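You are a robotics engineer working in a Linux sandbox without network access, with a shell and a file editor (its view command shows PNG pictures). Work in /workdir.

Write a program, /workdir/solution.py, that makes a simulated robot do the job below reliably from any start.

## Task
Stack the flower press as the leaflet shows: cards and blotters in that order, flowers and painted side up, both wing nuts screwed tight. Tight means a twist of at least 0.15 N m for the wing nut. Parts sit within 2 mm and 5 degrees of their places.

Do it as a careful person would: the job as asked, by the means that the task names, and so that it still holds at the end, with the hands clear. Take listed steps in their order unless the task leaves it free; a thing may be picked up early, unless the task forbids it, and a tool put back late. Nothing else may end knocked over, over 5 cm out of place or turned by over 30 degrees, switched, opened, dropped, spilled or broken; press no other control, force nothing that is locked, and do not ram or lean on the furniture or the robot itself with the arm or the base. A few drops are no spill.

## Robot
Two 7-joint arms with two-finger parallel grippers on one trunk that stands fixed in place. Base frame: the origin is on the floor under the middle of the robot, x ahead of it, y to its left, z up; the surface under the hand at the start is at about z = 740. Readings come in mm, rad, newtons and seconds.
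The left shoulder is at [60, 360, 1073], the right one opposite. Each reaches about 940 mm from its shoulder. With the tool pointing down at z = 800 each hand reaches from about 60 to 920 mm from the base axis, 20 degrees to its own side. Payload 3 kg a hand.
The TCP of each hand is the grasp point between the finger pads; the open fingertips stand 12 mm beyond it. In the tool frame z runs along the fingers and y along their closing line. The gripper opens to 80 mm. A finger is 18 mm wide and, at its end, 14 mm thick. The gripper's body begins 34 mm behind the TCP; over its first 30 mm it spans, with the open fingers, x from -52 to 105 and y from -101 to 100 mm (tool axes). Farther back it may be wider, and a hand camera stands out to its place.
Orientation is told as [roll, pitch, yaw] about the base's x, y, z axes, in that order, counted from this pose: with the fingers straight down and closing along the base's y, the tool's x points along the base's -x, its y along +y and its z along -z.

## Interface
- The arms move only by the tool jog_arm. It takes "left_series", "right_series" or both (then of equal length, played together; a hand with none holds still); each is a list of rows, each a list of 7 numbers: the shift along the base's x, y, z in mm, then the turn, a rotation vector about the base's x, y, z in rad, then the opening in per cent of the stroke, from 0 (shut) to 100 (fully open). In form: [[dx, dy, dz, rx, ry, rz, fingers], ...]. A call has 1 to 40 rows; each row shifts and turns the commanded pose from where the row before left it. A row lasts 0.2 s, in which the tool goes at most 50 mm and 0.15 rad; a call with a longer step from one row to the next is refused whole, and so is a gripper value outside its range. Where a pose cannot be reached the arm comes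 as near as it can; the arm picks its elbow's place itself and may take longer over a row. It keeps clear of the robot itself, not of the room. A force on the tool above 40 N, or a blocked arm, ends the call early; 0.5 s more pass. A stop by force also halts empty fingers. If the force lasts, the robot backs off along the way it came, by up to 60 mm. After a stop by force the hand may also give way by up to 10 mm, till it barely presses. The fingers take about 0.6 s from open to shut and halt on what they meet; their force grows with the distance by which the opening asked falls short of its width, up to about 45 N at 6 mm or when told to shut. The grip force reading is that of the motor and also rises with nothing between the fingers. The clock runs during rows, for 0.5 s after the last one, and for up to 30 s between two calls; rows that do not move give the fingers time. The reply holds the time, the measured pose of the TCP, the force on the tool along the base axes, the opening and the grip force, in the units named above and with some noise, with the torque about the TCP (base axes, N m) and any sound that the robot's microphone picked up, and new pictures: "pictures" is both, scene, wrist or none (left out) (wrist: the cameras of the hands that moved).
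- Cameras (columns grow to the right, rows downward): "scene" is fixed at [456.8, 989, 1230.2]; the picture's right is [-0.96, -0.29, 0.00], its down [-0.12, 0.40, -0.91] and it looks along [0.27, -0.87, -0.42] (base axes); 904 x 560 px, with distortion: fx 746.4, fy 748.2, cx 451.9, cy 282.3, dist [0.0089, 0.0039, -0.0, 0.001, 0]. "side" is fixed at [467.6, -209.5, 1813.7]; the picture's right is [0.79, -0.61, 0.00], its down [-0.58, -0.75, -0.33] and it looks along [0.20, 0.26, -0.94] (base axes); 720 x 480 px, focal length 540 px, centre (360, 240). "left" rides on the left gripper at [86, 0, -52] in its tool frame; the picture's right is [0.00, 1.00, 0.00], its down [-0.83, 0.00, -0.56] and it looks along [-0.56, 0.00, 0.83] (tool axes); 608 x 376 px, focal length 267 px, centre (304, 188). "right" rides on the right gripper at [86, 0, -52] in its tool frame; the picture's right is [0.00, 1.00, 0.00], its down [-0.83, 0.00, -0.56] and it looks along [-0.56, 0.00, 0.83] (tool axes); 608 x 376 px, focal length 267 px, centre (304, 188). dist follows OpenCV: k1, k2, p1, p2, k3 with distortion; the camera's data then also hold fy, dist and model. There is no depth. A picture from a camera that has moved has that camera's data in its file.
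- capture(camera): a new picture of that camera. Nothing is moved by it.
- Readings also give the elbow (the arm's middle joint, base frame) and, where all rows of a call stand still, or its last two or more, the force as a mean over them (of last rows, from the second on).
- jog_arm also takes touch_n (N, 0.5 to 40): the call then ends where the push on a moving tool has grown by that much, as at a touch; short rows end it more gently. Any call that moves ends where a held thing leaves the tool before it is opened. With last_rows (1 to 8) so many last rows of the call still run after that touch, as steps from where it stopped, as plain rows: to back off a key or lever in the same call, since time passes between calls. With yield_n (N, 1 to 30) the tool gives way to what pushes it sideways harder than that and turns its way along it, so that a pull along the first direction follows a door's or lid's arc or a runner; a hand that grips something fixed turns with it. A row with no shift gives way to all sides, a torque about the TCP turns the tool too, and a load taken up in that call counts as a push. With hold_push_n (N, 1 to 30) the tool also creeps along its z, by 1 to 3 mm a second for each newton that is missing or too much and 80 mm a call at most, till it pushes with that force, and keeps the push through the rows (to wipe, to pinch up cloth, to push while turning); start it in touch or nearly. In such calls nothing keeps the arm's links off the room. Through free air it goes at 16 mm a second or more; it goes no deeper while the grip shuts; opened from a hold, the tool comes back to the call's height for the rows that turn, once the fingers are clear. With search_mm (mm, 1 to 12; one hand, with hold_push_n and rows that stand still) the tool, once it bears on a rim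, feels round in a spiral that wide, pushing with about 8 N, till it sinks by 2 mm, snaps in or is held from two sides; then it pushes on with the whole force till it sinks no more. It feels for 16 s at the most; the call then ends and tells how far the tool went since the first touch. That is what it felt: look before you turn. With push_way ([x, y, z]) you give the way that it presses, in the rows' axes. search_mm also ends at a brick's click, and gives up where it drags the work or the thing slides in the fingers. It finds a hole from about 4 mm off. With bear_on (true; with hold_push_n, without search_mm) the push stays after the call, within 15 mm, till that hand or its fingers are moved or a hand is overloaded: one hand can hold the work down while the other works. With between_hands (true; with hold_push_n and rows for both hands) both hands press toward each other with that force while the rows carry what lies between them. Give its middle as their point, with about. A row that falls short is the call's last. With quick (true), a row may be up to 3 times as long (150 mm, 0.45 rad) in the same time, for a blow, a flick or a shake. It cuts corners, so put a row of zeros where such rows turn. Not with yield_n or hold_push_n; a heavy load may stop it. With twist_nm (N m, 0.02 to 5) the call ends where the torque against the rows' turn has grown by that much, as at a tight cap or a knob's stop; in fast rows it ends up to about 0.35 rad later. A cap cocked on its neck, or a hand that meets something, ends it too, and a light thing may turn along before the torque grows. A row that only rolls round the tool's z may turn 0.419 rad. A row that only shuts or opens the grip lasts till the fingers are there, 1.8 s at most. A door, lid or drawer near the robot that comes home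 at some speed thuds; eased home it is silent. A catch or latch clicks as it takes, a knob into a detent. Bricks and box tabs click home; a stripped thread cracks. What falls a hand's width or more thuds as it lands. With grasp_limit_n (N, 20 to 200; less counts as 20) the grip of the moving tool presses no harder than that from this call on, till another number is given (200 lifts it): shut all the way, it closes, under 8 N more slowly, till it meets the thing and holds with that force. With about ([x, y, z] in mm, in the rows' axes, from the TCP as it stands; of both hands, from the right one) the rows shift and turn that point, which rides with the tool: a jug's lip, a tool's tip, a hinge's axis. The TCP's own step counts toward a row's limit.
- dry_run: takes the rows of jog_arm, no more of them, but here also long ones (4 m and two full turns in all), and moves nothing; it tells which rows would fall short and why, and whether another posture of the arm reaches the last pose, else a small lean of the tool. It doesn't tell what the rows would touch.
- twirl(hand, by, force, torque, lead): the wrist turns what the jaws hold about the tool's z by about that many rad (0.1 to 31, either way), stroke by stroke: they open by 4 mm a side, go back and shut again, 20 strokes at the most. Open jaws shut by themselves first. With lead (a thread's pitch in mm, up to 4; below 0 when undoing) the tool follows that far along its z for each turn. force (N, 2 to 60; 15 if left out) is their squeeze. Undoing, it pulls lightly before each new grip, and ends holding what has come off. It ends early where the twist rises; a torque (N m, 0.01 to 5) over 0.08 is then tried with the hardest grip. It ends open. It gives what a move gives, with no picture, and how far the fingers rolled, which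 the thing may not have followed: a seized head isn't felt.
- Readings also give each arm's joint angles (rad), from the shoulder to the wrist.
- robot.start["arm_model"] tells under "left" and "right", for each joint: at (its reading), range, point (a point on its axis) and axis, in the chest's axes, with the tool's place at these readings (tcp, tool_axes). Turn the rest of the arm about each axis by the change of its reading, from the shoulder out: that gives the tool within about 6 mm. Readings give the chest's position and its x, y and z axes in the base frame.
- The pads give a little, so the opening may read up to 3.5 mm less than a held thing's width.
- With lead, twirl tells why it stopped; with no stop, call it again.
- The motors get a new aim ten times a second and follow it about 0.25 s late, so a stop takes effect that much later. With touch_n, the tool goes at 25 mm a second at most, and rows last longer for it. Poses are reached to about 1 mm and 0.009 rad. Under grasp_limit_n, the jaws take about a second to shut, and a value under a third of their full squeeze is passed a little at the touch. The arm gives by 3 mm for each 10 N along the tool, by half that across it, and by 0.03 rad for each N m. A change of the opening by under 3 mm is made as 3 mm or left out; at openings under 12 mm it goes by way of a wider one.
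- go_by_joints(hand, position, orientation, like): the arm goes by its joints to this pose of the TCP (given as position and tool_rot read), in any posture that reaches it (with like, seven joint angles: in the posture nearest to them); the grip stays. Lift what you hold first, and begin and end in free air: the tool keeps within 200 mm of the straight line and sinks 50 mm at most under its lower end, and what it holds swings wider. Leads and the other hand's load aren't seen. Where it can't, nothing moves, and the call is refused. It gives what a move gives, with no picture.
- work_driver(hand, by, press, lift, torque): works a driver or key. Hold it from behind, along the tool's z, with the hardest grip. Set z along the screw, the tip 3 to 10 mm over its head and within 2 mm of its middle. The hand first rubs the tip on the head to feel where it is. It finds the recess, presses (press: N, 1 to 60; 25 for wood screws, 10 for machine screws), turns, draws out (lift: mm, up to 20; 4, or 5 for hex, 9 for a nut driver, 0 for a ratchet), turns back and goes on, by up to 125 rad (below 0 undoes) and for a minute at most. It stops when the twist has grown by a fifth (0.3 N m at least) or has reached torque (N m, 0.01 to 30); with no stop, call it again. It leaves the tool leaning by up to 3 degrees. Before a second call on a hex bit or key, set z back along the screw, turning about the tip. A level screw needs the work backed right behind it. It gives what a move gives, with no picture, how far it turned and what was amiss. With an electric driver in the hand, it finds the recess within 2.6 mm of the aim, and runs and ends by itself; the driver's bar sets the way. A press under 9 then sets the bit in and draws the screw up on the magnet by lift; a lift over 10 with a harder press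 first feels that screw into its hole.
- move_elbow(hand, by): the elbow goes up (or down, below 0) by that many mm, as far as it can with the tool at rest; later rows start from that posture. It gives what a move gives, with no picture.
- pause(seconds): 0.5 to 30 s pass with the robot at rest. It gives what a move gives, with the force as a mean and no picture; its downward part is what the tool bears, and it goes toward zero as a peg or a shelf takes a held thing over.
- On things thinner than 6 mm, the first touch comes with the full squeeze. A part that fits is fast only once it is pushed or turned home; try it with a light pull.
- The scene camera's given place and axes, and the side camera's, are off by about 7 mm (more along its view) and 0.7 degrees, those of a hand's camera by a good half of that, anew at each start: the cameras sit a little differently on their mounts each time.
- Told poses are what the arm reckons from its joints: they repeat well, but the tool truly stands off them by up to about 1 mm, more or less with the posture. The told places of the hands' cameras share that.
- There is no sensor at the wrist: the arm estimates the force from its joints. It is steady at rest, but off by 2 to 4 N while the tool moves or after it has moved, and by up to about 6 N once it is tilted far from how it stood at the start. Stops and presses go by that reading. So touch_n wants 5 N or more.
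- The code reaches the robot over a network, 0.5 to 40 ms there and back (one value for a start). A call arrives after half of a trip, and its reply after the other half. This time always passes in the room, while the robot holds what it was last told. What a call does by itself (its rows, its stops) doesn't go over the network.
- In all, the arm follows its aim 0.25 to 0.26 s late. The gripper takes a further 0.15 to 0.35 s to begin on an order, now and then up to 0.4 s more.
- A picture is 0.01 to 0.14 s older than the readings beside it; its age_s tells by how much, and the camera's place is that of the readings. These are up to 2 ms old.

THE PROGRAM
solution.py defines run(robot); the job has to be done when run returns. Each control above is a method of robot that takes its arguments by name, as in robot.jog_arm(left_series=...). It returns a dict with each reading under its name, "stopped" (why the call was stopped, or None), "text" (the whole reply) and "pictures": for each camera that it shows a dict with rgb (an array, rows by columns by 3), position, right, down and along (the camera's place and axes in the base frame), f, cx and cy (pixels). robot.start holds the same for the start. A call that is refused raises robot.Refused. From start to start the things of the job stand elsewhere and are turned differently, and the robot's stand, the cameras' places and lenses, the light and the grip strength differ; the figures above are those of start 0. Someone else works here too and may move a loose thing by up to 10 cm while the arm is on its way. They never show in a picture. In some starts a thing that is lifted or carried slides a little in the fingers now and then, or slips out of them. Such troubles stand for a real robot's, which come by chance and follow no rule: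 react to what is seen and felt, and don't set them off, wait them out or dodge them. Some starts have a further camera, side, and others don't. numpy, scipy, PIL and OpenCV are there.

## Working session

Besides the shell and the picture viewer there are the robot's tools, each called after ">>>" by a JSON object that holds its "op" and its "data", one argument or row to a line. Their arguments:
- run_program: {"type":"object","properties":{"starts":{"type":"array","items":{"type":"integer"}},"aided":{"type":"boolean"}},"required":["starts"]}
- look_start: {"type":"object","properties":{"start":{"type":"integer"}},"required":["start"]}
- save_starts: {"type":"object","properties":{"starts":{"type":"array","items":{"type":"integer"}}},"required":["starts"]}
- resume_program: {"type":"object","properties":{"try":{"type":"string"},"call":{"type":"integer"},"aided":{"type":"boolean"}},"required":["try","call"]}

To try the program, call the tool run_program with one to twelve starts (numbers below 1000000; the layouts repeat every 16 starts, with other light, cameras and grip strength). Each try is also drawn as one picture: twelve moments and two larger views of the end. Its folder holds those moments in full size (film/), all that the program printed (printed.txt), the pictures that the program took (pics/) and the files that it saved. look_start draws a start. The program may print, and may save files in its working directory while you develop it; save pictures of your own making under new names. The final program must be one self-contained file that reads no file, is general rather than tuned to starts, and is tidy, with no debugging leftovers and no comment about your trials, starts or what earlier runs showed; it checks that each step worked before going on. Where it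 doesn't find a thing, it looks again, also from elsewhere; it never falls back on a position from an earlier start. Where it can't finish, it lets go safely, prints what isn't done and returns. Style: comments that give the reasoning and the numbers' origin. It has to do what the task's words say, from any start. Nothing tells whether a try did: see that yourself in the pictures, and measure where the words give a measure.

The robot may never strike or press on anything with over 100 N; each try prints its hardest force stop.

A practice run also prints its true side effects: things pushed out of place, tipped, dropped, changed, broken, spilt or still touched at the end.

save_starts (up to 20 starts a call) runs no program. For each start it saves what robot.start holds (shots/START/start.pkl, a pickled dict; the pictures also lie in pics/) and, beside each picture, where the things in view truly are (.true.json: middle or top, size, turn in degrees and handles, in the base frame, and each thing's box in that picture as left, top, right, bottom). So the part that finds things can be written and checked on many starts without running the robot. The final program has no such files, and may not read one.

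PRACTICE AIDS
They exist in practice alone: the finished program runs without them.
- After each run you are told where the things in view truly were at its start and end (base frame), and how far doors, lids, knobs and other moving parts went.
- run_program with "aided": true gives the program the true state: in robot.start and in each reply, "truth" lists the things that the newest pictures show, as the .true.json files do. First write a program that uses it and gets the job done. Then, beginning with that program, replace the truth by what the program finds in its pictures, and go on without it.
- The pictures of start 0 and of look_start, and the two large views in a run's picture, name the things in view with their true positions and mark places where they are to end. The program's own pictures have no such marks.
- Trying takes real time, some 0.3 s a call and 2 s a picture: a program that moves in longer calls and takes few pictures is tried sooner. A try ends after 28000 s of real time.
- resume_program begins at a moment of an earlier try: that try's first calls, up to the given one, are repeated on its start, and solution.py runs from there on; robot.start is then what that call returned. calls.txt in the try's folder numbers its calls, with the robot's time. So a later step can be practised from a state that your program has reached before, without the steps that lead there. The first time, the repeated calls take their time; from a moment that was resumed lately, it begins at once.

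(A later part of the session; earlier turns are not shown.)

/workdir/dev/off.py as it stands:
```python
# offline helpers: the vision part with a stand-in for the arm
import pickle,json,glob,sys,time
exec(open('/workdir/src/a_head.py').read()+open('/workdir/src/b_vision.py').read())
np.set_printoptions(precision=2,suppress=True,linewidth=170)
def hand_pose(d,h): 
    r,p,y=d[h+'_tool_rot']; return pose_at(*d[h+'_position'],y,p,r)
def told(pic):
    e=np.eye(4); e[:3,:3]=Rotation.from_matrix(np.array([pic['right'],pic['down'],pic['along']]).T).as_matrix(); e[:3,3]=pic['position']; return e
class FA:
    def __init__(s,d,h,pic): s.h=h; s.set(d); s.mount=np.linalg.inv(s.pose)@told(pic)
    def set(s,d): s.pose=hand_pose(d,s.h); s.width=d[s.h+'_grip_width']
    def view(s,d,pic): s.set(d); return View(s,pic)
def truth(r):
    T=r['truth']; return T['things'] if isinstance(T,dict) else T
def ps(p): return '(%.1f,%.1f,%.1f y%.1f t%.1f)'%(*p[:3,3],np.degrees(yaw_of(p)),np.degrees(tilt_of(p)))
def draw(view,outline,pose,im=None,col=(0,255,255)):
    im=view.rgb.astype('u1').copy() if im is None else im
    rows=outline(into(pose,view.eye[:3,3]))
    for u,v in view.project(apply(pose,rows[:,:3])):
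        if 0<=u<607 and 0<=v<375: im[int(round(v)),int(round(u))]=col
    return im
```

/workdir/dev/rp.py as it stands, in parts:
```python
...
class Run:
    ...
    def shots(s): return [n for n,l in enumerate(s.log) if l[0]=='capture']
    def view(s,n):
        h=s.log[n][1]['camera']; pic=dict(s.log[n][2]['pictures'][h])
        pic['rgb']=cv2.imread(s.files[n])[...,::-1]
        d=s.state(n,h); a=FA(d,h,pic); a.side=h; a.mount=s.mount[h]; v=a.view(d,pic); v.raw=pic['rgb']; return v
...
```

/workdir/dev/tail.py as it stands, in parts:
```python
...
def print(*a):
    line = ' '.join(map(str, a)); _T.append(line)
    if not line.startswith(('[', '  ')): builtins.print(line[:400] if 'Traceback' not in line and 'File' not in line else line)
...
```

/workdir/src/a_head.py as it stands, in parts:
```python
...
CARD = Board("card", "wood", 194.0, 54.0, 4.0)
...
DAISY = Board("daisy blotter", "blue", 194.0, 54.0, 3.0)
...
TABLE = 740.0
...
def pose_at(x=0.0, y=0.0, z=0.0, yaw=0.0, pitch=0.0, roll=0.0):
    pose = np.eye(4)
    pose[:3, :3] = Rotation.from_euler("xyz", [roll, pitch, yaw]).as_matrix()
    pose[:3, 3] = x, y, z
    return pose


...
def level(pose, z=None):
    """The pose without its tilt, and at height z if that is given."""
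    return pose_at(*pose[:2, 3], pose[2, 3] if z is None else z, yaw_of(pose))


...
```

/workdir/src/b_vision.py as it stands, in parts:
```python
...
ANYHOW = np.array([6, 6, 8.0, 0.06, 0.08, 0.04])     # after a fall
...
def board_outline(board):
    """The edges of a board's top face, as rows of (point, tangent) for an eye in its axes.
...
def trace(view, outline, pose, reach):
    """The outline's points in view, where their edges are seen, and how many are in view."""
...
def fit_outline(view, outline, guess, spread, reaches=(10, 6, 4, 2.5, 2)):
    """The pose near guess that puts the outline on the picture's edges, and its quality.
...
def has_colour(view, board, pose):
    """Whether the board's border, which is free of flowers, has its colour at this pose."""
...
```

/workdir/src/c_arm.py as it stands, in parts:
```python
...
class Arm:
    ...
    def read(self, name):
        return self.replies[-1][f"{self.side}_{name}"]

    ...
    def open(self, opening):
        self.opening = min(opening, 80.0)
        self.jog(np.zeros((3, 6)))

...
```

>>> {"op": "run_program", "data": {
  "starts": [18,19,20,21],
  "aided": true
}}

```text
start 18: the program ran to its end; ended at 511 s after 334 calls; force stops 0; side effects: none; picture: runs/035_start18/film.png
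truly, at the start (base frame, mm): press base middle [707.0, 98.0, 768.0], turned 11.0 degrees; press card middle [516.0, 374.0, 756.0], turned -85.0 degrees; pansy blotter middle [689.0, -137.0, 755.0], turned -100.0 degrees; press card middle [602.0, 384.0, 756.0], turned -84.0 degrees; fern blotter middle [520.0, -103.0, 755.0], turned -101.0 degrees; press card middle [687.0, 394.0, 756.0], turned -83.0 degrees; daisy blotter middle [605.0, -120.0, 755.0], turned -103.0 degrees; press card middle [773.0, 404.0, 756.0], turned -82.0 degrees; top board middle [773.0, -154.0, 759.0], turned -102.0 degrees; wing nut middle [662.0, 237.0, 750.0], turned 176.0 degrees; wing nut middle [539.0, 154.0, 750.0], turned 93.0 degrees; drying rest middle [647.0, -129.0, 747.0], turned -102.0 degrees; drying rest middle [645.0, 389.0, 747.0], turned -83.0 degrees
truly, at the end (base frame, mm): press base middle [678.0, 77.0, 768.0], turned 11.0 degrees; press card middle [678.0, 76.0, 754.0], turned 11.0 degrees; pansy blotter middle [677.0, 77.0, 757.0], turned -169.0 degrees; press card middle [679.0, 77.0, 761.0], turned 11.0 degrees; fern blotter middle [679.0, 77.0, 764.0], turned -169.0 degrees; press card middle [681.0, 115.0, 759.0], turned 11.0 degrees; daisy blotter middle [608.0, -120.0, 755.0], turned -103.0 degrees; press card middle [773.0, 404.0, 756.0], turned -82.0 degrees; top board middle [776.0, -155.0, 759.0], turned -102.0 degrees; wing nut middle [661.0, 237.0, 750.0], turned 176.0 degrees; wing nut middle [539.0, 154.0, 750.0], turned 93.0 degrees; drying rest middle [645.0, 389.0, 747.0], turned -83.0 degrees
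DROP 66 card f0.19 ([545.0, 323.0, 757.0], -69.0, 7, 'off press', [-84.0, 266.0])
Trying again to lay the card: it slipped out of the fingers.
DROP 116 pansy blotter f0.66 ([684.0, 7.0, 758.0], -146.0, 0, 'off press', [-8.0, -70.0])
Trying again to lay the pansy blotter: it slipped out of the fingers.
DROP 173 card f0.30 ([630.0, 281.0, 759.0], -52.0, 3, 'off press', [-7.0, 208.0])
Trying again to lay the card: it slipped out of the fingers.
DROP 222 fern blotter f0.16 ([539.0, -81.0, 755.0], -108.0, 0, 'off press', [-167.0, -128.0])
Trying again to lay the fern blotter: it slipped out of the fingers.
DROP 270 card f0.88 ([681.0, 115.0, 759.0], 11.0, 42, 'off press', [11.0, 36.0])
Trying again to lay the card: it slipped out of the fingers.
Trying again to lay the card: the fingers missed the card.
Trying again to lay the card: the fingers missed the card.
Trying again to lay the card: the fingers missed the card.
Trying again to lay the card: the fingers missed the card.
Trying again to lay the card: the fingers missed the card.
Trying again to lay the card: the fingers missed the card.
Stopped: could not lay the card.  Not done: card, daisy blotter, card, top board, wing nut, wing nut.
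END t=511 calls=335

start 19: the program ran to its end; ended at 263 s after 162 calls; force stops 0; side effects: none; picture: runs/035_start19/film.png
truly, at the start (base frame, mm): press base middle [686.0, 160.0, 768.0], turned 11.0 degrees; press card middle [548.0, 383.0, 756.0], turned -80.0 degrees; pansy blotter middle [725.0, -198.0, 755.0], turned -83.0 degrees; press card middle [632.0, 399.0, 756.0], turned -79.0 degrees; fern blotter middle [554.0, -214.0, 755.0], turned -84.0 degrees; press card middle [717.0, 416.0, 756.0], turned -78.0 degrees; daisy blotter middle [639.0, -206.0, 755.0], turned -86.0 degrees; press card middle [801.0, 433.0, 756.0], turned -77.0 degrees; top board middle [811.0, -190.0, 759.0], turned -85.0 degrees; wing nut middle [692.0, 39.0, 750.0], turned 98.0 degrees; wing nut middle [530.0, 159.0, 750.0], turned -83.0 degrees; drying rest middle [682.0, -202.0, 747.0], turned -85.0 degrees; drying rest middle [675.0, 408.0, 747.0], turned -79.0 degrees
truly, at the end (base frame, mm): press base middle [646.0, 121.0, 768.0], turned 11.0 degrees; press card middle [646.0, 120.0, 754.0], turned 11.0 degrees; pansy blotter middle [683.0, -13.0, 753.0], turned -135.0 degrees; press card middle [632.0, 399.0, 756.0], turned -79.0 degrees; fern blotter middle [554.0, -214.0, 755.0], turned -84.0 degrees; press card middle [717.0, 416.0, 756.0], turned -78.0 degrees; daisy blotter middle [638.0, -207.0, 755.0], turned -87.0 degrees; press card middle [801.0, 433.0, 756.0], turned -77.0 degrees; top board middle [811.0, -190.0, 759.0], turned -85.0 degrees; wing nut middle [692.0, 39.0, 750.0], turned 98.0 degrees; wing nut middle [530.0, 159.0, 750.0], turned -83.0 degrees; drying rest middle [675.0, 408.0, 747.0], turned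 -79.0 degrees; drying rest middle [682.0, -202.0, 747.0], turned -85.0 degrees
DROP 66 card f0.65 ([615.0, 206.0, 749.0], -19.0, 5, 'off press', [-15.0, 89.0])
Trying again to lay the card: it slipped out of the fingers.
DROP 115 pansy blotter f0.58 ([683.0, -13.0, 753.0], -135.0, 26, 'off press', [13.0, -138.0])
Trying again to lay the pansy blotter: it slipped out of the fingers.
Trying again to lay the pansy blotter: the fingers missed the pansy blotter.
Trying again to lay the pansy blotter: the fingers missed the pansy blotter.
Trying again to lay the pansy blotter: the fingers missed the pansy blotter.
Trying again to lay the pansy blotter: the fingers missed the pansy blotter.
Trying again to lay the pansy blotter: the right arm can't get there.
Trying again to lay the pansy blotter: the fingers missed the pansy blotter.
Stopped: could not lay the pansy blotter.  Not done: pansy blotter, card, fern blotter, card, daisy blotter, card, top board, wing nut, wing nut.
END t=263 calls=163

start 20: the program ran to its end; ended at 1100 s after 710 calls; force stops 0; side effects: none; picture: runs/035_start20/film.png
truly, at the start (base frame, mm): press base middle [703.0, 131.0, 768.0], turned -69.0 degrees; press card middle [633.0, 431.0, 756.0], turned -103.0 degrees; pansy blotter middle [812.0, -190.0, 755.0], turned -99.0 degrees; press card middle [718.0, 414.0, 756.0], turned -102.0 degrees; fern blotter middle [643.0, -158.0, 755.0], turned -100.0 degrees; press card middle [802.0, 398.0, 756.0], turned -101.0 degrees; daisy blotter middle [727.0, -174.0, 755.0], turned -102.0 degrees; press card middle [886.0, 381.0, 756.0], turned -100.0 degrees; top board middle [896.0, -207.0, 759.0], turned -101.0 degrees; wing nut middle [573.0, 117.0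, 750.0], turned -22.0 degrees; wing nut middle [662.0, -11.0, 750.0], turned 54.0 degrees; drying rest middle [769.0, -182.0, 747.0], turned -101.0 degrees; drying rest middle [760.0, 406.0, 747.0], turned -101.0 degrees
truly, at the end (base frame, mm): press base middle [644.0, 120.0, 768.0], turned -69.0 degrees; press card middle [643.0, 121.0, 754.0], turned -69.0 degrees; pansy blotter middle [644.0, 120.0, 757.0], turned -69.0 degrees; press card middle [645.0, 121.0, 761.0], turned -69.0 degrees; fern blotter middle [644.0, 120.0, 764.0], turned -69.0 degrees; press card middle [644.0, 120.0, 767.0], turned -69.0 degrees; daisy blotter middle [644.0, 120.0, 771.0], turned -69.0 degrees; press card middle [644.0, 121.0, 774.0], turned -69.0 degrees; top board middle [644.0, 121.0, 781.0], turned -69.0 degrees; wing nut middle [673.0, 44.0, 802.0], turned -116.0 degrees; wing nut middle [614.0, 197.0, 802.0], turned -106.0 degrees; drying rest middle [759.0, 406.0, 747.0], turned -101.0 degrees
DROP 65 card f0.27 ([632.0, 345.0, 753.0], -93.0, 6, 'off press', [214.0, -70.0])
Trying again to lay the card: it slipped out of the fingers.
DROP 114 pansy blotter f0.63 ([713.0, 27.0, 755.0], -66.0, 8, 'off press', [-112.0, -32.0])
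Trying again to lay the pansy blotter: it slipped out of the fingers.
DROP 168 card f0.78 ([659.0, 174.0, 758.0], -73.0, 26, 'off press', [45.0, -34.0])
Trying again to lay the card: it slipped out of the fingers.
Trying again to lay the card: the fingers missed the card.
Trying again to lay the card: the fingers missed the card.
DROP 231 fern blotter f0.72 ([628.0, 32.0, 759.0], -80.0, 25, 'off press', [-77.0, 46.0])
Trying again to lay the fern blotter: it slipped out of the fingers.
Trying again to lay the fern blotter: the fingers missed the fern blotter.
Trying again to lay the fern blotter: the fingers missed the fern blotter.
Trying again to lay the fern blotter: the fingers missed the fern blotter.
Trying again to lay the fern blotter: the fingers missed the fern blotter.
DROP 318 card f0.21 ([772.0, 347.0, 756.0], -94.0, 0, 'off press', [166.0, -202.0])
Trying again to lay the card: it slipped out of the fingers.
DROP 358 daisy blotter f0.40 ([697.0, -67.0, 761.0], -90.0, 7, 'off press', [-194.0, 16.0])
Trying again to lay the daisy blotter: it slipped out of the fingers.
DROP 418 card f0.97 ([643.0, 120.0, 775.0], -69.0, 0, 'off press', [0.0, -0.0])
Trying again to lay the card: it slipped out of the fingers.
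DROP 448 top board f0.18 ([780.0, -136.0, 759.0], -92.0, 0, 'off press', [-288.0, -37.0])
Trying again to lay the top board: it slipped out of the fingers.
DROP 535 nut f0.78 ([577.0, 147.0, 746.0], 157.0, 109, 'off press', [47.0, 52.0])
Trying again to screw a wing nut on: it slipped out of the fingers.
DROP 679 nut f0.50 ([647.0, 85.0, 796.0], -9.0, 0, 'off press', [-35.0, 10.0])
Trying again to screw a wing nut on: it slipped out of the fingers.
The press is stacked and both wing nuts are tight.
END t=1100 calls=711

start 21: the program ran to its end; ended at 556 s after 385 calls; force stops 0; side effects: none; picture: runs/035_start21/film.png
truly, at the start (base frame, mm): press base middle [628.0, 141.0, 768.0], turned 84.0 degrees; press card middle [538.0, 493.0, 756.0], turned -94.0 degrees; pansy blotter middle [783.0, -109.0, 755.0], turned -98.0 degrees; press card middle [624.0, 490.0, 756.0], turned -93.0 degrees; fern blotter middle [613.0, -80.0, 755.0], turned -99.0 degrees; press card middle [710.0, 487.0, 756.0], turned -92.0 degrees; daisy blotter middle [698.0, -94.0, 755.0], turned -101.0 degrees; press card middle [796.0, 483.0, 756.0], turned -91.0 degrees; top board middle [868.0, -123.0, 759.0], turned -100.0 degrees; wing nut middle [840.0, 57.0, 750.0], turned -98.0 degrees; wing nut middle [718.0, 176.0, 750.0], turned 120.0 degrees; drying rest middle [740.0, -101.0, 747.0], turned -100.0 degrees; drying rest middle [667.0, 488.0, 747.0], turned -92.0 degrees; leaflet middle [1011.0, 230.0, 873.0], turned -94.0 degrees
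truly, at the end (base frame, mm): press base middle [628.0, 141.0, 768.0], turned 84.0 degrees; press card middle [628.0, 141.0, 754.0], turned -96.0 degrees; pansy blotter middle [627.0, 142.0, 757.0], turned -96.0 degrees; press card middle [628.0, 141.0, 761.0], turned -96.0 degrees; fern blotter middle [627.0, 141.0, 764.0], turned -96.0 degrees; press card middle [627.0, 141.0, 768.0], turned -96.0 degrees; daisy blotter middle [660.0, 86.0, 760.0], turned -96.0 degrees; press card middle [796.0, 483.0, 756.0], turned -91.0 degrees; top board middle [868.0, -123.0, 759.0], turned -100.0 degrees; wing nut middle [840.0, 57.0, 750.0], turned -98.0 degrees; wing nut middle [718.0, 176.0, 750.0], turned 120.0 degrees; drying rest middle [667.0, 488.0, 747.0], turned -92.0 degrees
DROP 50 card f0.81 ([601.0, 197.0, 753.0], -94.0, 22, 'off press', [53.0, 32.0])
Trying again to lay the card: it slipped out of the fingers.
Trying again to lay the card: the fingers missed the card.
Trying again to lay the card: the fingers missed the card.
Trying again to lay the card: the fingers missed the card.
DROP 125 pansy blotter f0.73 ([675.0, 66.0, 757.0], -96.0, 2, 'off press', [-70.0, -55.0])
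Trying again to lay the pansy blotter: it slipped out of the fingers.
Trying again to lay the pansy blotter: the fingers missed the pansy blotter.
DROP 182 card f0.91 ([627.0, 171.0, 786.0], -95.0, 15, 'off press', [29.0, 4.0])
Trying again to lay the card: it slipped out of the fingers.
DROP 233 fern blotter f0.39 ([621.0, 1.0, 777.0], -102.0, 22, 'off press', [-140.0, -8.0])
Trying again to lay the fern blotter: it slipped out of the fingers.
DROP 284 card f0.21 ([685.0, 400.0, 753.0], -92.0, 6, 'off press', [263.0, -31.0])
Trying again to lay the card: it slipped out of the fingers.
DROP 332 daisy blotter f0.76 ([660.0, 86.0, 760.0], -96.0, 46, 'off press', [-52.0, -38.0])
Trying again to lay the daisy blotter: it slipped out of the fingers.
Trying again to lay the daisy blotter: the right arm can't get there.
Trying again to lay the daisy blotter: the right arm can't get there.
Trying again to lay the daisy blotter: the right arm can't get there.
Trying again to lay the daisy blotter: the right arm can't get there.
Trying again to lay the daisy blotter: the right arm can't get there.
Trying again to lay the daisy blotter: the right arm can't get there.
Stopped: could not lay the daisy blotter.  Not done: daisy blotter, card, top board, wing nut, wing nut.
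END t=556 calls=386
```

```bash
cd /workdir/dev; cat > v1.py <<'EOF'
from rp import *
ims=[]
for name,k in (('035_start18',270),('035_start19',115),('035_start21',332),('035_start20',231)):
    r=Run(name); n=[n for n in r.shots() if n>k and r.log[n][1]['camera']!='scene'][0]; ims.append(r.view(n).raw)
    L=open(r.dir+'/trace.txt').read().split('DROP %d '%k)[1].split('\n'); print(name,L[0][:70]); print('\n'.join([l[:100] for l in L if 'measure_board' in l][:3]))
cv2.imwrite('/tmp/o.png',np.vstack([np.hstack(ims[:2]),np.hstack(ims[2:])])[...,::-1])
EOF
python3 v1.py
```

```text
035_start18 card f0.88 ([681.0, 115.0, 759.0], 11.0, 42, 'off press', [11.0, 36.0]
[276 t421] measure_board card (687.8,117.7,758.0 y12.0 t40.4)
[278 t423] measure_board card (714.7,124.3,749.9 y15.6 t39.5)
[280 t425] measure_board card (684.8,118.2,757.8 y11.5 t41.1)
035_start19 pansy blotter f0.58 ([683.0, -13.0, 753.0], -135.0, 26, 'off press', [
[119 t190] measure_board pansy blotter (683.7,-13.4,754.6 y45.5 t26.4)
[126 t202] measure_board pansy blotter (683.9,-13.5,754.4 y45.4 t26.5)
[134 t215] measure_board pansy blotter (683.9,-13.4,754.4 y45.5 t26.4)
035_start21 daisy blotter f0.76 ([660.0, 86.0, 760.0], -96.0, 46, 'off press', [-5
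[336 t502] measure_board daisy blotter (664.1,86.3,758.2 y83.7 t43.2)
[338 t505] measure_board daisy blotter (661.0,86.3,761.8 y84.0 t46.4)
[346 t514] measure_board daisy blotter (661.0,86.4,761.6 y84.1 t46.2)
035_start20 fern blotter f0.72 ([628.0, 32.0, 759.0], -80.0, 25, 'off press', [-77
[235 t365] measure_board fern blotter (627.3,32.1,760.0 y98.6 t24.9)
[237 t366] measure_board fern blotter (627.5,31.8,760.1 y98.6 t25.0)
[247 t380] measure_board fern blotter (628.6,31.2,760.3 y98.2 t25.1)
```

View /tmp/o.png

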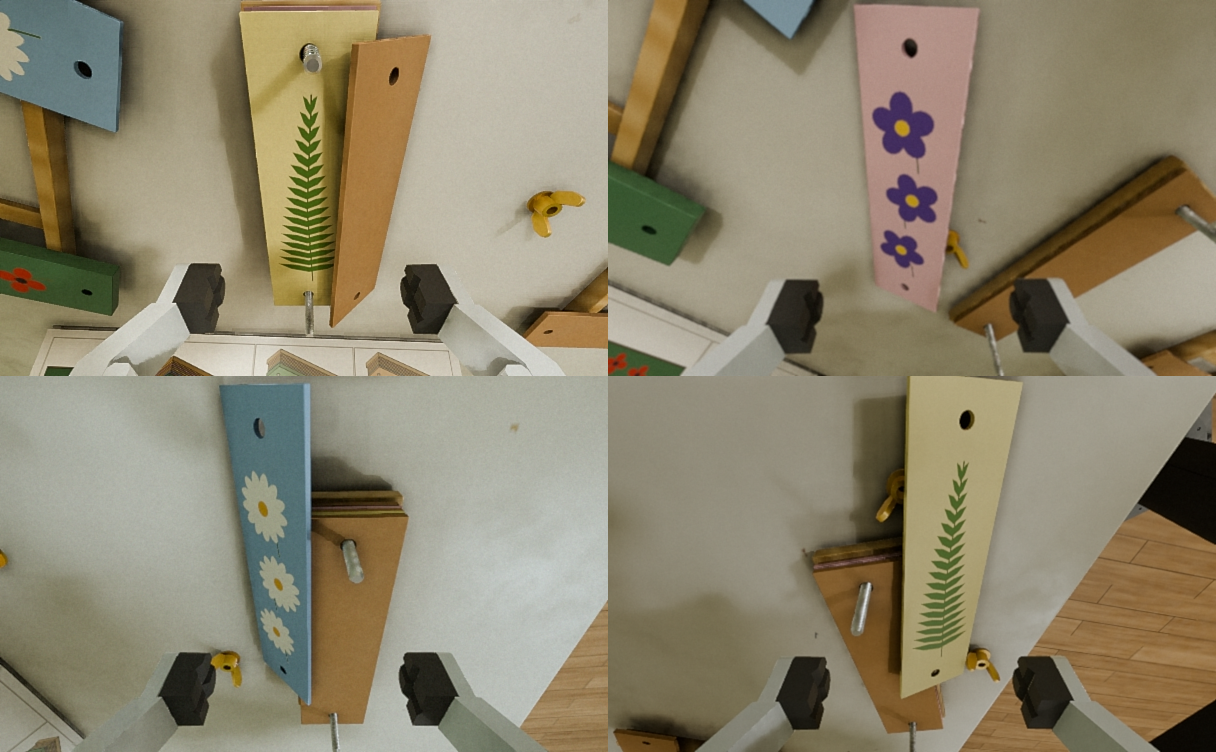

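```bash
cd /workdir/dev; cat > v1.py <<'EOF'
from rp import *
def steep(view,board,guess):
    out=[]
    for roll in (0.9,-0.9):
        for y in (-24,-8,8,24):
            for z in (20,38,55):
                s=level(guess,TABLE+z)@pose_at(y=y,roll=roll)
                p,q=fit_outline(view,board_outline(board),s,ANYHOW*(2,1,1,1,1,4),(24,16,10,6,4,2.5,2))
                out.append((round(float(q),2),has_colour(view,board,p),roll,y,z,ps(p)))
    return sorted(out,reverse=True)[:4]
for name,n,b in (('027_start16',54,CARD),('027_start16',58,CARD),('035_start18',276,CARD),('035_start21',336,DAISY)):
    r=Run(name); v=r.view(n); t=time.time(); print(name,n,ps(v.hand)); 
    for x in steep(v,b,v.hand@pose_at(11)): print('   ',x)
    print(time.time()-t)
EOF
python3 v1.py
```

```text
027_start16 54 (621.5,194.6,834.8 y-70.1 t0.3)
    (1.0, np.True_, 0.9, -24, 20, '(610.8,179.2,756.0 y-70.4 t84.8)')
    (1.0, np.True_, -0.9, -24, 20, '(611.8,178.4,763.2 y-71.5 t95.3)')
    (0.97, False, -0.9, 24, 20, '(633.2,218.7,720.7 y-124.1 t82.6)')
    (0.87, False, -0.9, -24, 38, '(610.2,187.3,807.9 y-76.8 t89.2)')
1.3266887664794922
027_start16 58 (610.3,139.8,835.2 y-68.8 t0.3)
    (0.87, False, -0.9, 8, 38, '(621.4,134.8,802.5 y-71.0 t60.6)')
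    (0.85, False, 0.9, -24, 20, '(602.6,126.9,753.3 y-67.5 t84.2)')
    (0.84, False, -0.9, 8, 55, '(621.4,134.8,802.8 y-70.9 t60.7)')
    (0.79, False, -0.9, -24, 20, '(607.1,119.0,762.5 y-66.4 t96.1)')
1.1284666061401367
035_start18 276 (665.5,103.4,834.9 y3.5 t0.1)
    (0.97, False, -0.9, 24, 20, '(677.0,139.0,723.5 y5.8 t81.5)')
    (0.92, False, -0.9, 24, 38, '(672.1,138.2,722.6 y-6.5 t81.5)')
    (0.76, np.True_, -0.9, 8, 20, '(668.8,111.5,778.9 y14.3 t42.0)')
    (0.7, False, 0.9, -24, 20, '(652.2,71.3,731.4 y46.0 t68.5)')
1.3115768432617188
035_start21 336 (641.5,74.7,835.5 y83.2 t0.0)
    (1.0, np.True_, 0.9, 8, 20, '(640.4,89.2,760.1 y82.3 t91.4)')
    (1.0, np.True_, -0.9, 8, 20, '(640.4,89.8,757.0 y84.7 t88.6)')
    (0.89, np.True_, 0.9, -24, 38, '(661.9,86.5,761.4 y84.1 t47.5)')
    (0.79, np.True_, -0.9, -8, 20, '(640.8,74.7,823.3 y100.0 t87.6)')
1.5126302242279053
```

```bash
cd /workdir && ls && wc -l src/*.py && cat src/a_head.py && cat src/c_arm.py
```

```text
__pycache__
build.sh
dev
pics
runs
shots
solution.py
src
start0
summ.py
  138 src/a_head.py
  491 src/b_vision.py
  180 src/c_arm.py
  535 src/d_job.py
  313 src/e_nuts.py
 1657 total
"""Stack the flower press as its leaflet shows and screw both wing nuts tight.

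The holes clear the bolts by 0.7 mm, but the hand cameras sit several mm off
their told places.  So each hand first calibrates its camera on a sheet.  From
then on a part is found by its colour, measured by its outline just before it
is taken, measured again in the hand, and checked once it has been put down.

Units are mm, rad, N and N m.  A pose is a 4 x 4 matrix in the base frame.  A
hand's pose has its origin at the TCP, z up toward the wrist, y along the
closing line and x pointing away from the camera.  A board's pose has its
origin in the middle of the top face and x along the length; a nut's has it
under the flange and x along the wings.
"""
from collections import namedtuple
from functools import cached_property, partial
from itertools import chain

import cv2
import numpy as np
from scipy.optimize import least_squares
from scipy.spatial.transform import Rotation

# ------------------------------------------------------------------ the parts
# All sizes were measured on the parts.

Board = namedtuple("Board", "name colour length width thick")
BASE = Board("base", "wood", 200.0, 60.0, 12.0)
CARD = Board("card", "wood", 194.0, 54.0, 4.0)
PANSY = Board("pansy blotter", "pink", 194.0, 54.0, 3.0)
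FERN = Board("fern blotter", "yellow", 194.0, 54.0, 3.0)
DAISY = Board("daisy blotter", "blue", 194.0, 54.0, 3.0)
TOP = Board("top board", "green", 200.0, 56.0, 10.0)
ORDER = (CARD, PANSY, CARD, FERN, CARD, DAISY, CARD, TOP)  # leaflet steps 2 to 9

TABLE = 740.0
RAILS = TABLE + 14.0     # the sheets lie on drying rests of this height
BOLT_X = 82.0            # bolts and holes lie this far from a board's middle
BOLT_R = 3.0
BOLT_TOP = TABLE + 57.0
HOLE_R = 3.72
NUT_HEIGHT = 20.0
# A wing's outline as (distance from the axis, height over the flange's foot).
WING = ((4.6, 4.4), (10.3, 3.5), (15.3, 10.3), (15.9, 15.8), (14.8, 18.7),
        (13.2, 18.6), (9.5, 14.5), (7.5, 11.0))

# The leaflet is 420 mm wide and leans back by 0.675 mm for each mm of height.
# Its bottom row has three green drawings about 38 mm over the table; seen from
# the front in that plane, they lie so far back and to the left of its middle.
LEAFLET_HALF, LEAFLET_LEAN = 210.0, 0.675
DRAWINGS_HEIGHT, DRAWINGS = 38.0, ((43.0, 152.0), (33.0, -47.0), (30.0, -151.0))

# Colours as ranges of log(R/G), log(G/B) and log(G), each less the table's own
# value in the same picture, which takes out the camera's cast and exposure.
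COLOURS = {
    "wood": ((0.11, 0.50), (0.20, 1.10), (-1.00, 0.05)),
    "pink": ((0.07, 0.40), (-0.30, 0.04), (-0.90, 0.40)),
    "yellow": ((-0.10, 0.12), (0.10, 0.90), (-0.30, 0.50)),
    "blue": ((-0.55, -0.09), (-0.45, -0.05), (-0.90, 0.40)),
    "green": ((-0.90, -0.17), (0.12, 1.00), (-1.80, -0.10)),
    "brass": ((0.05, 0.70), (0.80, 4.00), (-1.30, 0.20)),
    "glare": ((0.08, 0.70), (0.20, 4.00), (-1.30, 0.50)),  # brass, also where it mirrors a lamp
    "table": ((-0.08, 0.10), (-0.10, 0.40), (-1.30, 0.40)),
}


class Mishap(Exception):
    """A step went wrong in a way that a fresh look and a new try may mend."""


class Trouble(Exception):
    """A step can't be done; the message says why."""


# ------------------------------------------------------------------- geometry

def pose_at(x=0.0, y=0.0, z=0.0, yaw=0.0, pitch=0.0, roll=0.0):
    pose = np.eye(4)
    pose[:3, :3] = Rotation.from_euler("xyz", [roll, pitch, yaw]).as_matrix()
    pose[:3, 3] = x, y, z
    return pose


def shifted(pose, x=0.0, y=0.0, z=0.0):
    """The pose, shifted along the base frame's axes."""
    return pose_at(x, y, z) @ pose


def at_height(pose, z):
    return shifted(pose, z=z - pose[2, 3])


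def level(pose, z=None):
    """The pose without its tilt, and at height z if that is given."""
    return pose_at(*pose[:2, 3], pose[2, 3] if z is None else z, yaw_of(pose))


def yaw_of(pose):
    return np.arctan2(pose[1, 0] - pose[0, 1], pose[0, 0] + pose[1, 1])


def tilt_of(pose):
    return np.arccos(np.clip(pose[2, 2], -1.0, 1.0))


def wrap(angle, period=2 * np.pi):
    return (angle + period / 2) % period - period / 2


def facing(pose, yaw):
    """Of a two-ended part's two poses, the one whose x is nearer to yaw."""
    if np.cos(yaw_of(pose) - yaw) < 0:
        return pose @ pose_at(yaw=np.pi)
    return pose


def apply(pose, points):
    return np.asarray(points, float) @ pose[:3, :3].T + pose[:3, 3]


def into(pose, points):
    """Points of the base frame, told in the pose's own axes."""
    return (np.asarray(points, float) - pose[:3, 3]) @ pose[:3, :3]


def apart(a, b):
    """The level distance between two poses."""
    return np.linalg.norm(a[:2, 3] - b[:2, 3])


def box(xs, ys, zs):
    return np.array([(x, y, z) for x in xs for y in ys for z in zs], float)


def circle(radius, z, count=24):
    angle = np.arange(count) * 2 * np.pi / count
    return np.c_[radius * np.cos(angle), radius * np.sin(angle), np.full(count, z)]


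# ------------------------------------------------------------------- the arms

TIPS = 12.0         # the fingertips stand this far below the TCP
TRAVEL_Z = 835.0    # here they pass 6 mm over a nut that sits on top of a bolt
ROW_S = 0.2
# By the arm's model, the wrist lies 207 mm behind the TCP and 88 mm off the
# tool's axis, and gets 719 mm from the shoulder at most.  Of that reach of
# 807 mm, some is kept as a bend for steadiness.
WRIST_BACK, WRIST_OFF, REACH = 207.0, 88.0, 790.0
# The hand as boxes (lowest corner, highest corner): its body, its camera and the wrist.
HAND_BOXES = (((-45, -103, 34), (54, 103, 130)), ((-108, -40, 39), (-45, 40, 130)),
              ((-65, -65, 130), (65, 65, 280)))
FINGER_BOX = ((-10, -36, -12), (10, 36, 34))  # both fingers, open for a wing nut


class Arm:
    """One arm with its hand and camera.  replies[-1] is the robot's latest reply."""

    def __init__(self, robot, replies, side):
        self.robot, self.replies, self.side = robot, replies, side
        self.sign = 1 if side == "left" else -1
        self.shoulder = np.array([60.0, 360.0 * self.sign, 1073.0])
        self.opening = self.width  # as last asked; 0 while gripping
        picture, eye = robot.start["pictures"][side], np.eye(4)
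        axes = np.array([picture["right"], picture["down"], picture["along"]]).T
        eye[:3, :3], eye[:3, 3] = Rotation.from_matrix(axes).as_matrix(), picture["position"]
        self.mount = np.linalg.inv(self.pose) @ eye

    def read(self, name):
        return self.replies[-1][f"{self.side}_{name}"]

    @property
    def pose(self):
        return pose_at(*self.read("position"), *self.read("tool_rot")[::-1])

    @property
    def width(self):
        return self.read("grip_width")

    @property
    def force(self):
        return np.array(self.read("contact_force"))

    # What the arm can do where.

    def bearing(self, pose):
        return np.arctan2(pose[1, 3] - self.shoulder[1], pose[0, 3] - self.shoulder[0])

    def mid_yaw(self, pose):
        """The yaw at which the wrist is in the middle of its range of 2 x 164 degrees."""
        return self.bearing(pose) - self.sign * np.pi / 4

    def handy(self, pose):
        """Of a part's two poses, the one that the wrist takes more easily."""
        return facing(pose, self.mid_yaw(pose))

    def stretch(self, pose):
        """How much of its reach the arm needs for this pose of the hand."""
        x, y, z = into(pose, self.shoulder)
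        return np.hypot(np.hypot(x, y) - WRIST_OFF, z - WRIST_BACK) + WRIST_OFF

    def reaches(self, pose, spare=0.0):
        return (self.stretch(pose) + spare <= REACH
                and abs(wrap(yaw_of(pose) - self.mid_yaw(pose))) < np.radians(156))

    def pulled_in(self, pose):
        """The pose, drawn level toward the shoulder till it is within reach."""
        bearing = self.bearing(pose)
        while self.stretch(pose) > REACH:
            pose = shifted(pose, -5 * np.cos(bearing), -5 * np.sin(bearing))
        return pose

    # Moving.

    def jog(self, rows, **options):
        """Play rows of (shift, turn) with the present opening.  Says why they stopped early."""
        series = [[*map(float, row), min(self.opening / 0.8, 100.0)] for row in rows]
        for first in range(0, len(series), 40):
            reply = self.robot.jog_arm(**{f"{self.side}_series": series[first:first + 40]}, **options)
            self.replies[:] = [reply]
            if reply["stopped"]:
                if "left the tool" in reply["stopped"]:
                    raise Mishap("it slipped out of the fingers")
                return reply["stopped"]
        return None

    def rows_to(self, target, speed, spin=0.7):
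        """Straight rows from the measured pose to target, the yaw going by the wrist's middle."""
        ends = []
        for pose in (self.pose, target):
            yaw = self.mid_yaw(pose) + wrap(yaw_of(pose) - self.mid_yaw(pose))
            lean = Rotation.from_matrix(pose[:3, :3] @ pose_at(yaw=-yaw)[:3, :3]).as_rotvec()
            ends.append(np.r_[pose[:3, 3], lean, yaw])
        way = ends[1] - ends[0]
        turn = np.linalg.norm(way[3:6]) + abs(way[6])
        count = int(max(np.linalg.norm(way[:3]) / speed, turn / spin) / ROW_S) + 1
        path = np.linspace(*ends, count + 1)
        turns = Rotation.from_rotvec(path[:, 3:6]) * Rotation.from_rotvec(path[:, 6:] * (0, 0, 1))
        return np.c_[np.diff(path[:, :3], axis=0), (turns[1:] * turns[:-1].inv()).as_rotvec()]

    def off(self, target):
        """How far the hand is from target; a turn counts as at 80 mm from the TCP."""
        error = np.linalg.inv(self.pose) @ target
        return max(np.linalg.norm(error[:3, 3]), 80 * Rotation.from_matrix(error[:3, :3]).magnitude())

    def go(self, target, speed=220.0, within=3.0):
        """Go through free air and come to rest there.

        An arm may fall short without saying so, and lands about 1 mm off
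        anyway, so the readings are checked and the rest is made up.
        """
        for _ in range(4):
            stopped = self.jog(np.r_[self.rows_to(target, speed), np.zeros((1, 6))])
            if stopped:
                raise Mishap(f"the {self.side} arm was stopped: {stopped}")
            if self.off(target) < within:
                return
        if self.off(target) > 3.0:
            raise Mishap(f"the {self.side} arm can't get there")

    def roll_back(self, target):
        """Turn counter-clockwise on the spot to target's yaw; a plain roll may go twice as fast."""
        angle = (yaw_of(target) - yaw_of(self.pose) + 1) % (2 * np.pi) - 1
        count = int(abs(angle) / 0.3) + 1
        self.jog([(0, 0, 0, 0, 0, angle / count)] * count)

    def feel(self, target, speed=12.0, force=6.0):
        """Go slowly toward target; says whether something was touched on the way."""
        return bool(self.jog(self.rows_to(target, speed), touch_n=force))

    def bear_down(self, push):
        """Press straight down on what is held.

        The arm gives at its joints, so a push comes with an outward shove of a
        third of it, enough to slide the press.  Drawing the aim back takes
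        that away, by 3 N for each mm.
        """
        idle, bearing = self.force, self.bearing(self.pose)
        shove = -push / 3 * np.array([np.cos(bearing), np.sin(bearing)])
        for _ in range(4):
            self.jog([(*shove / 3 / 3, 0, 0, 0, 0)] * 3 + [(0,) * 6] * 3, hold_push_n=push)
            shove = (self.force - idle)[:2]
            if np.linalg.norm(shove) < 2.5:
                break

    def grip(self, force):
        self.opening = 0.0
        self.jog(np.zeros((3, 6)), grasp_limit_n=force)

    def open(self, opening):
        self.opening = min(opening, 80.0)
        self.jog(np.zeros((3, 6)))

    def rise(self, z=TRAVEL_Z, speed=100.0):
        if self.pose[2, 3] < z - 3:
            self.go(at_height(self.pose, z), speed)

    def look(self):
        return View(self, self.robot.capture(camera=self.side)["pictures"][self.side])


def hand_points(pose):
    """Points on the underside of the hand's body and camera."""
    return apply(pose, np.concatenate([
        box(np.linspace(low[0], high[0], 5), np.linspace(low[1], high[1], 9), (low[2], low[2] + 30))
        for low, high in HAND_BOXES]))


def hand_gap(pose, boxes, points):
    """How far the hand's boxes stay from the points; 0 if they meet one."""
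    local = into(pose, points)
    return min(np.linalg.norm(local - local.clip(low, high), axis=1).min() for low, high in boxes)


def finger_points(pose, opening):
    """Points under both fingertips, which are 18 mm wide and 14 mm thick."""
    across = opening / 2 + np.array([0, 7, 14])
    return apply(pose, box((-9, 0, 9), np.r_[across, -across], (-TIPS,)))
```

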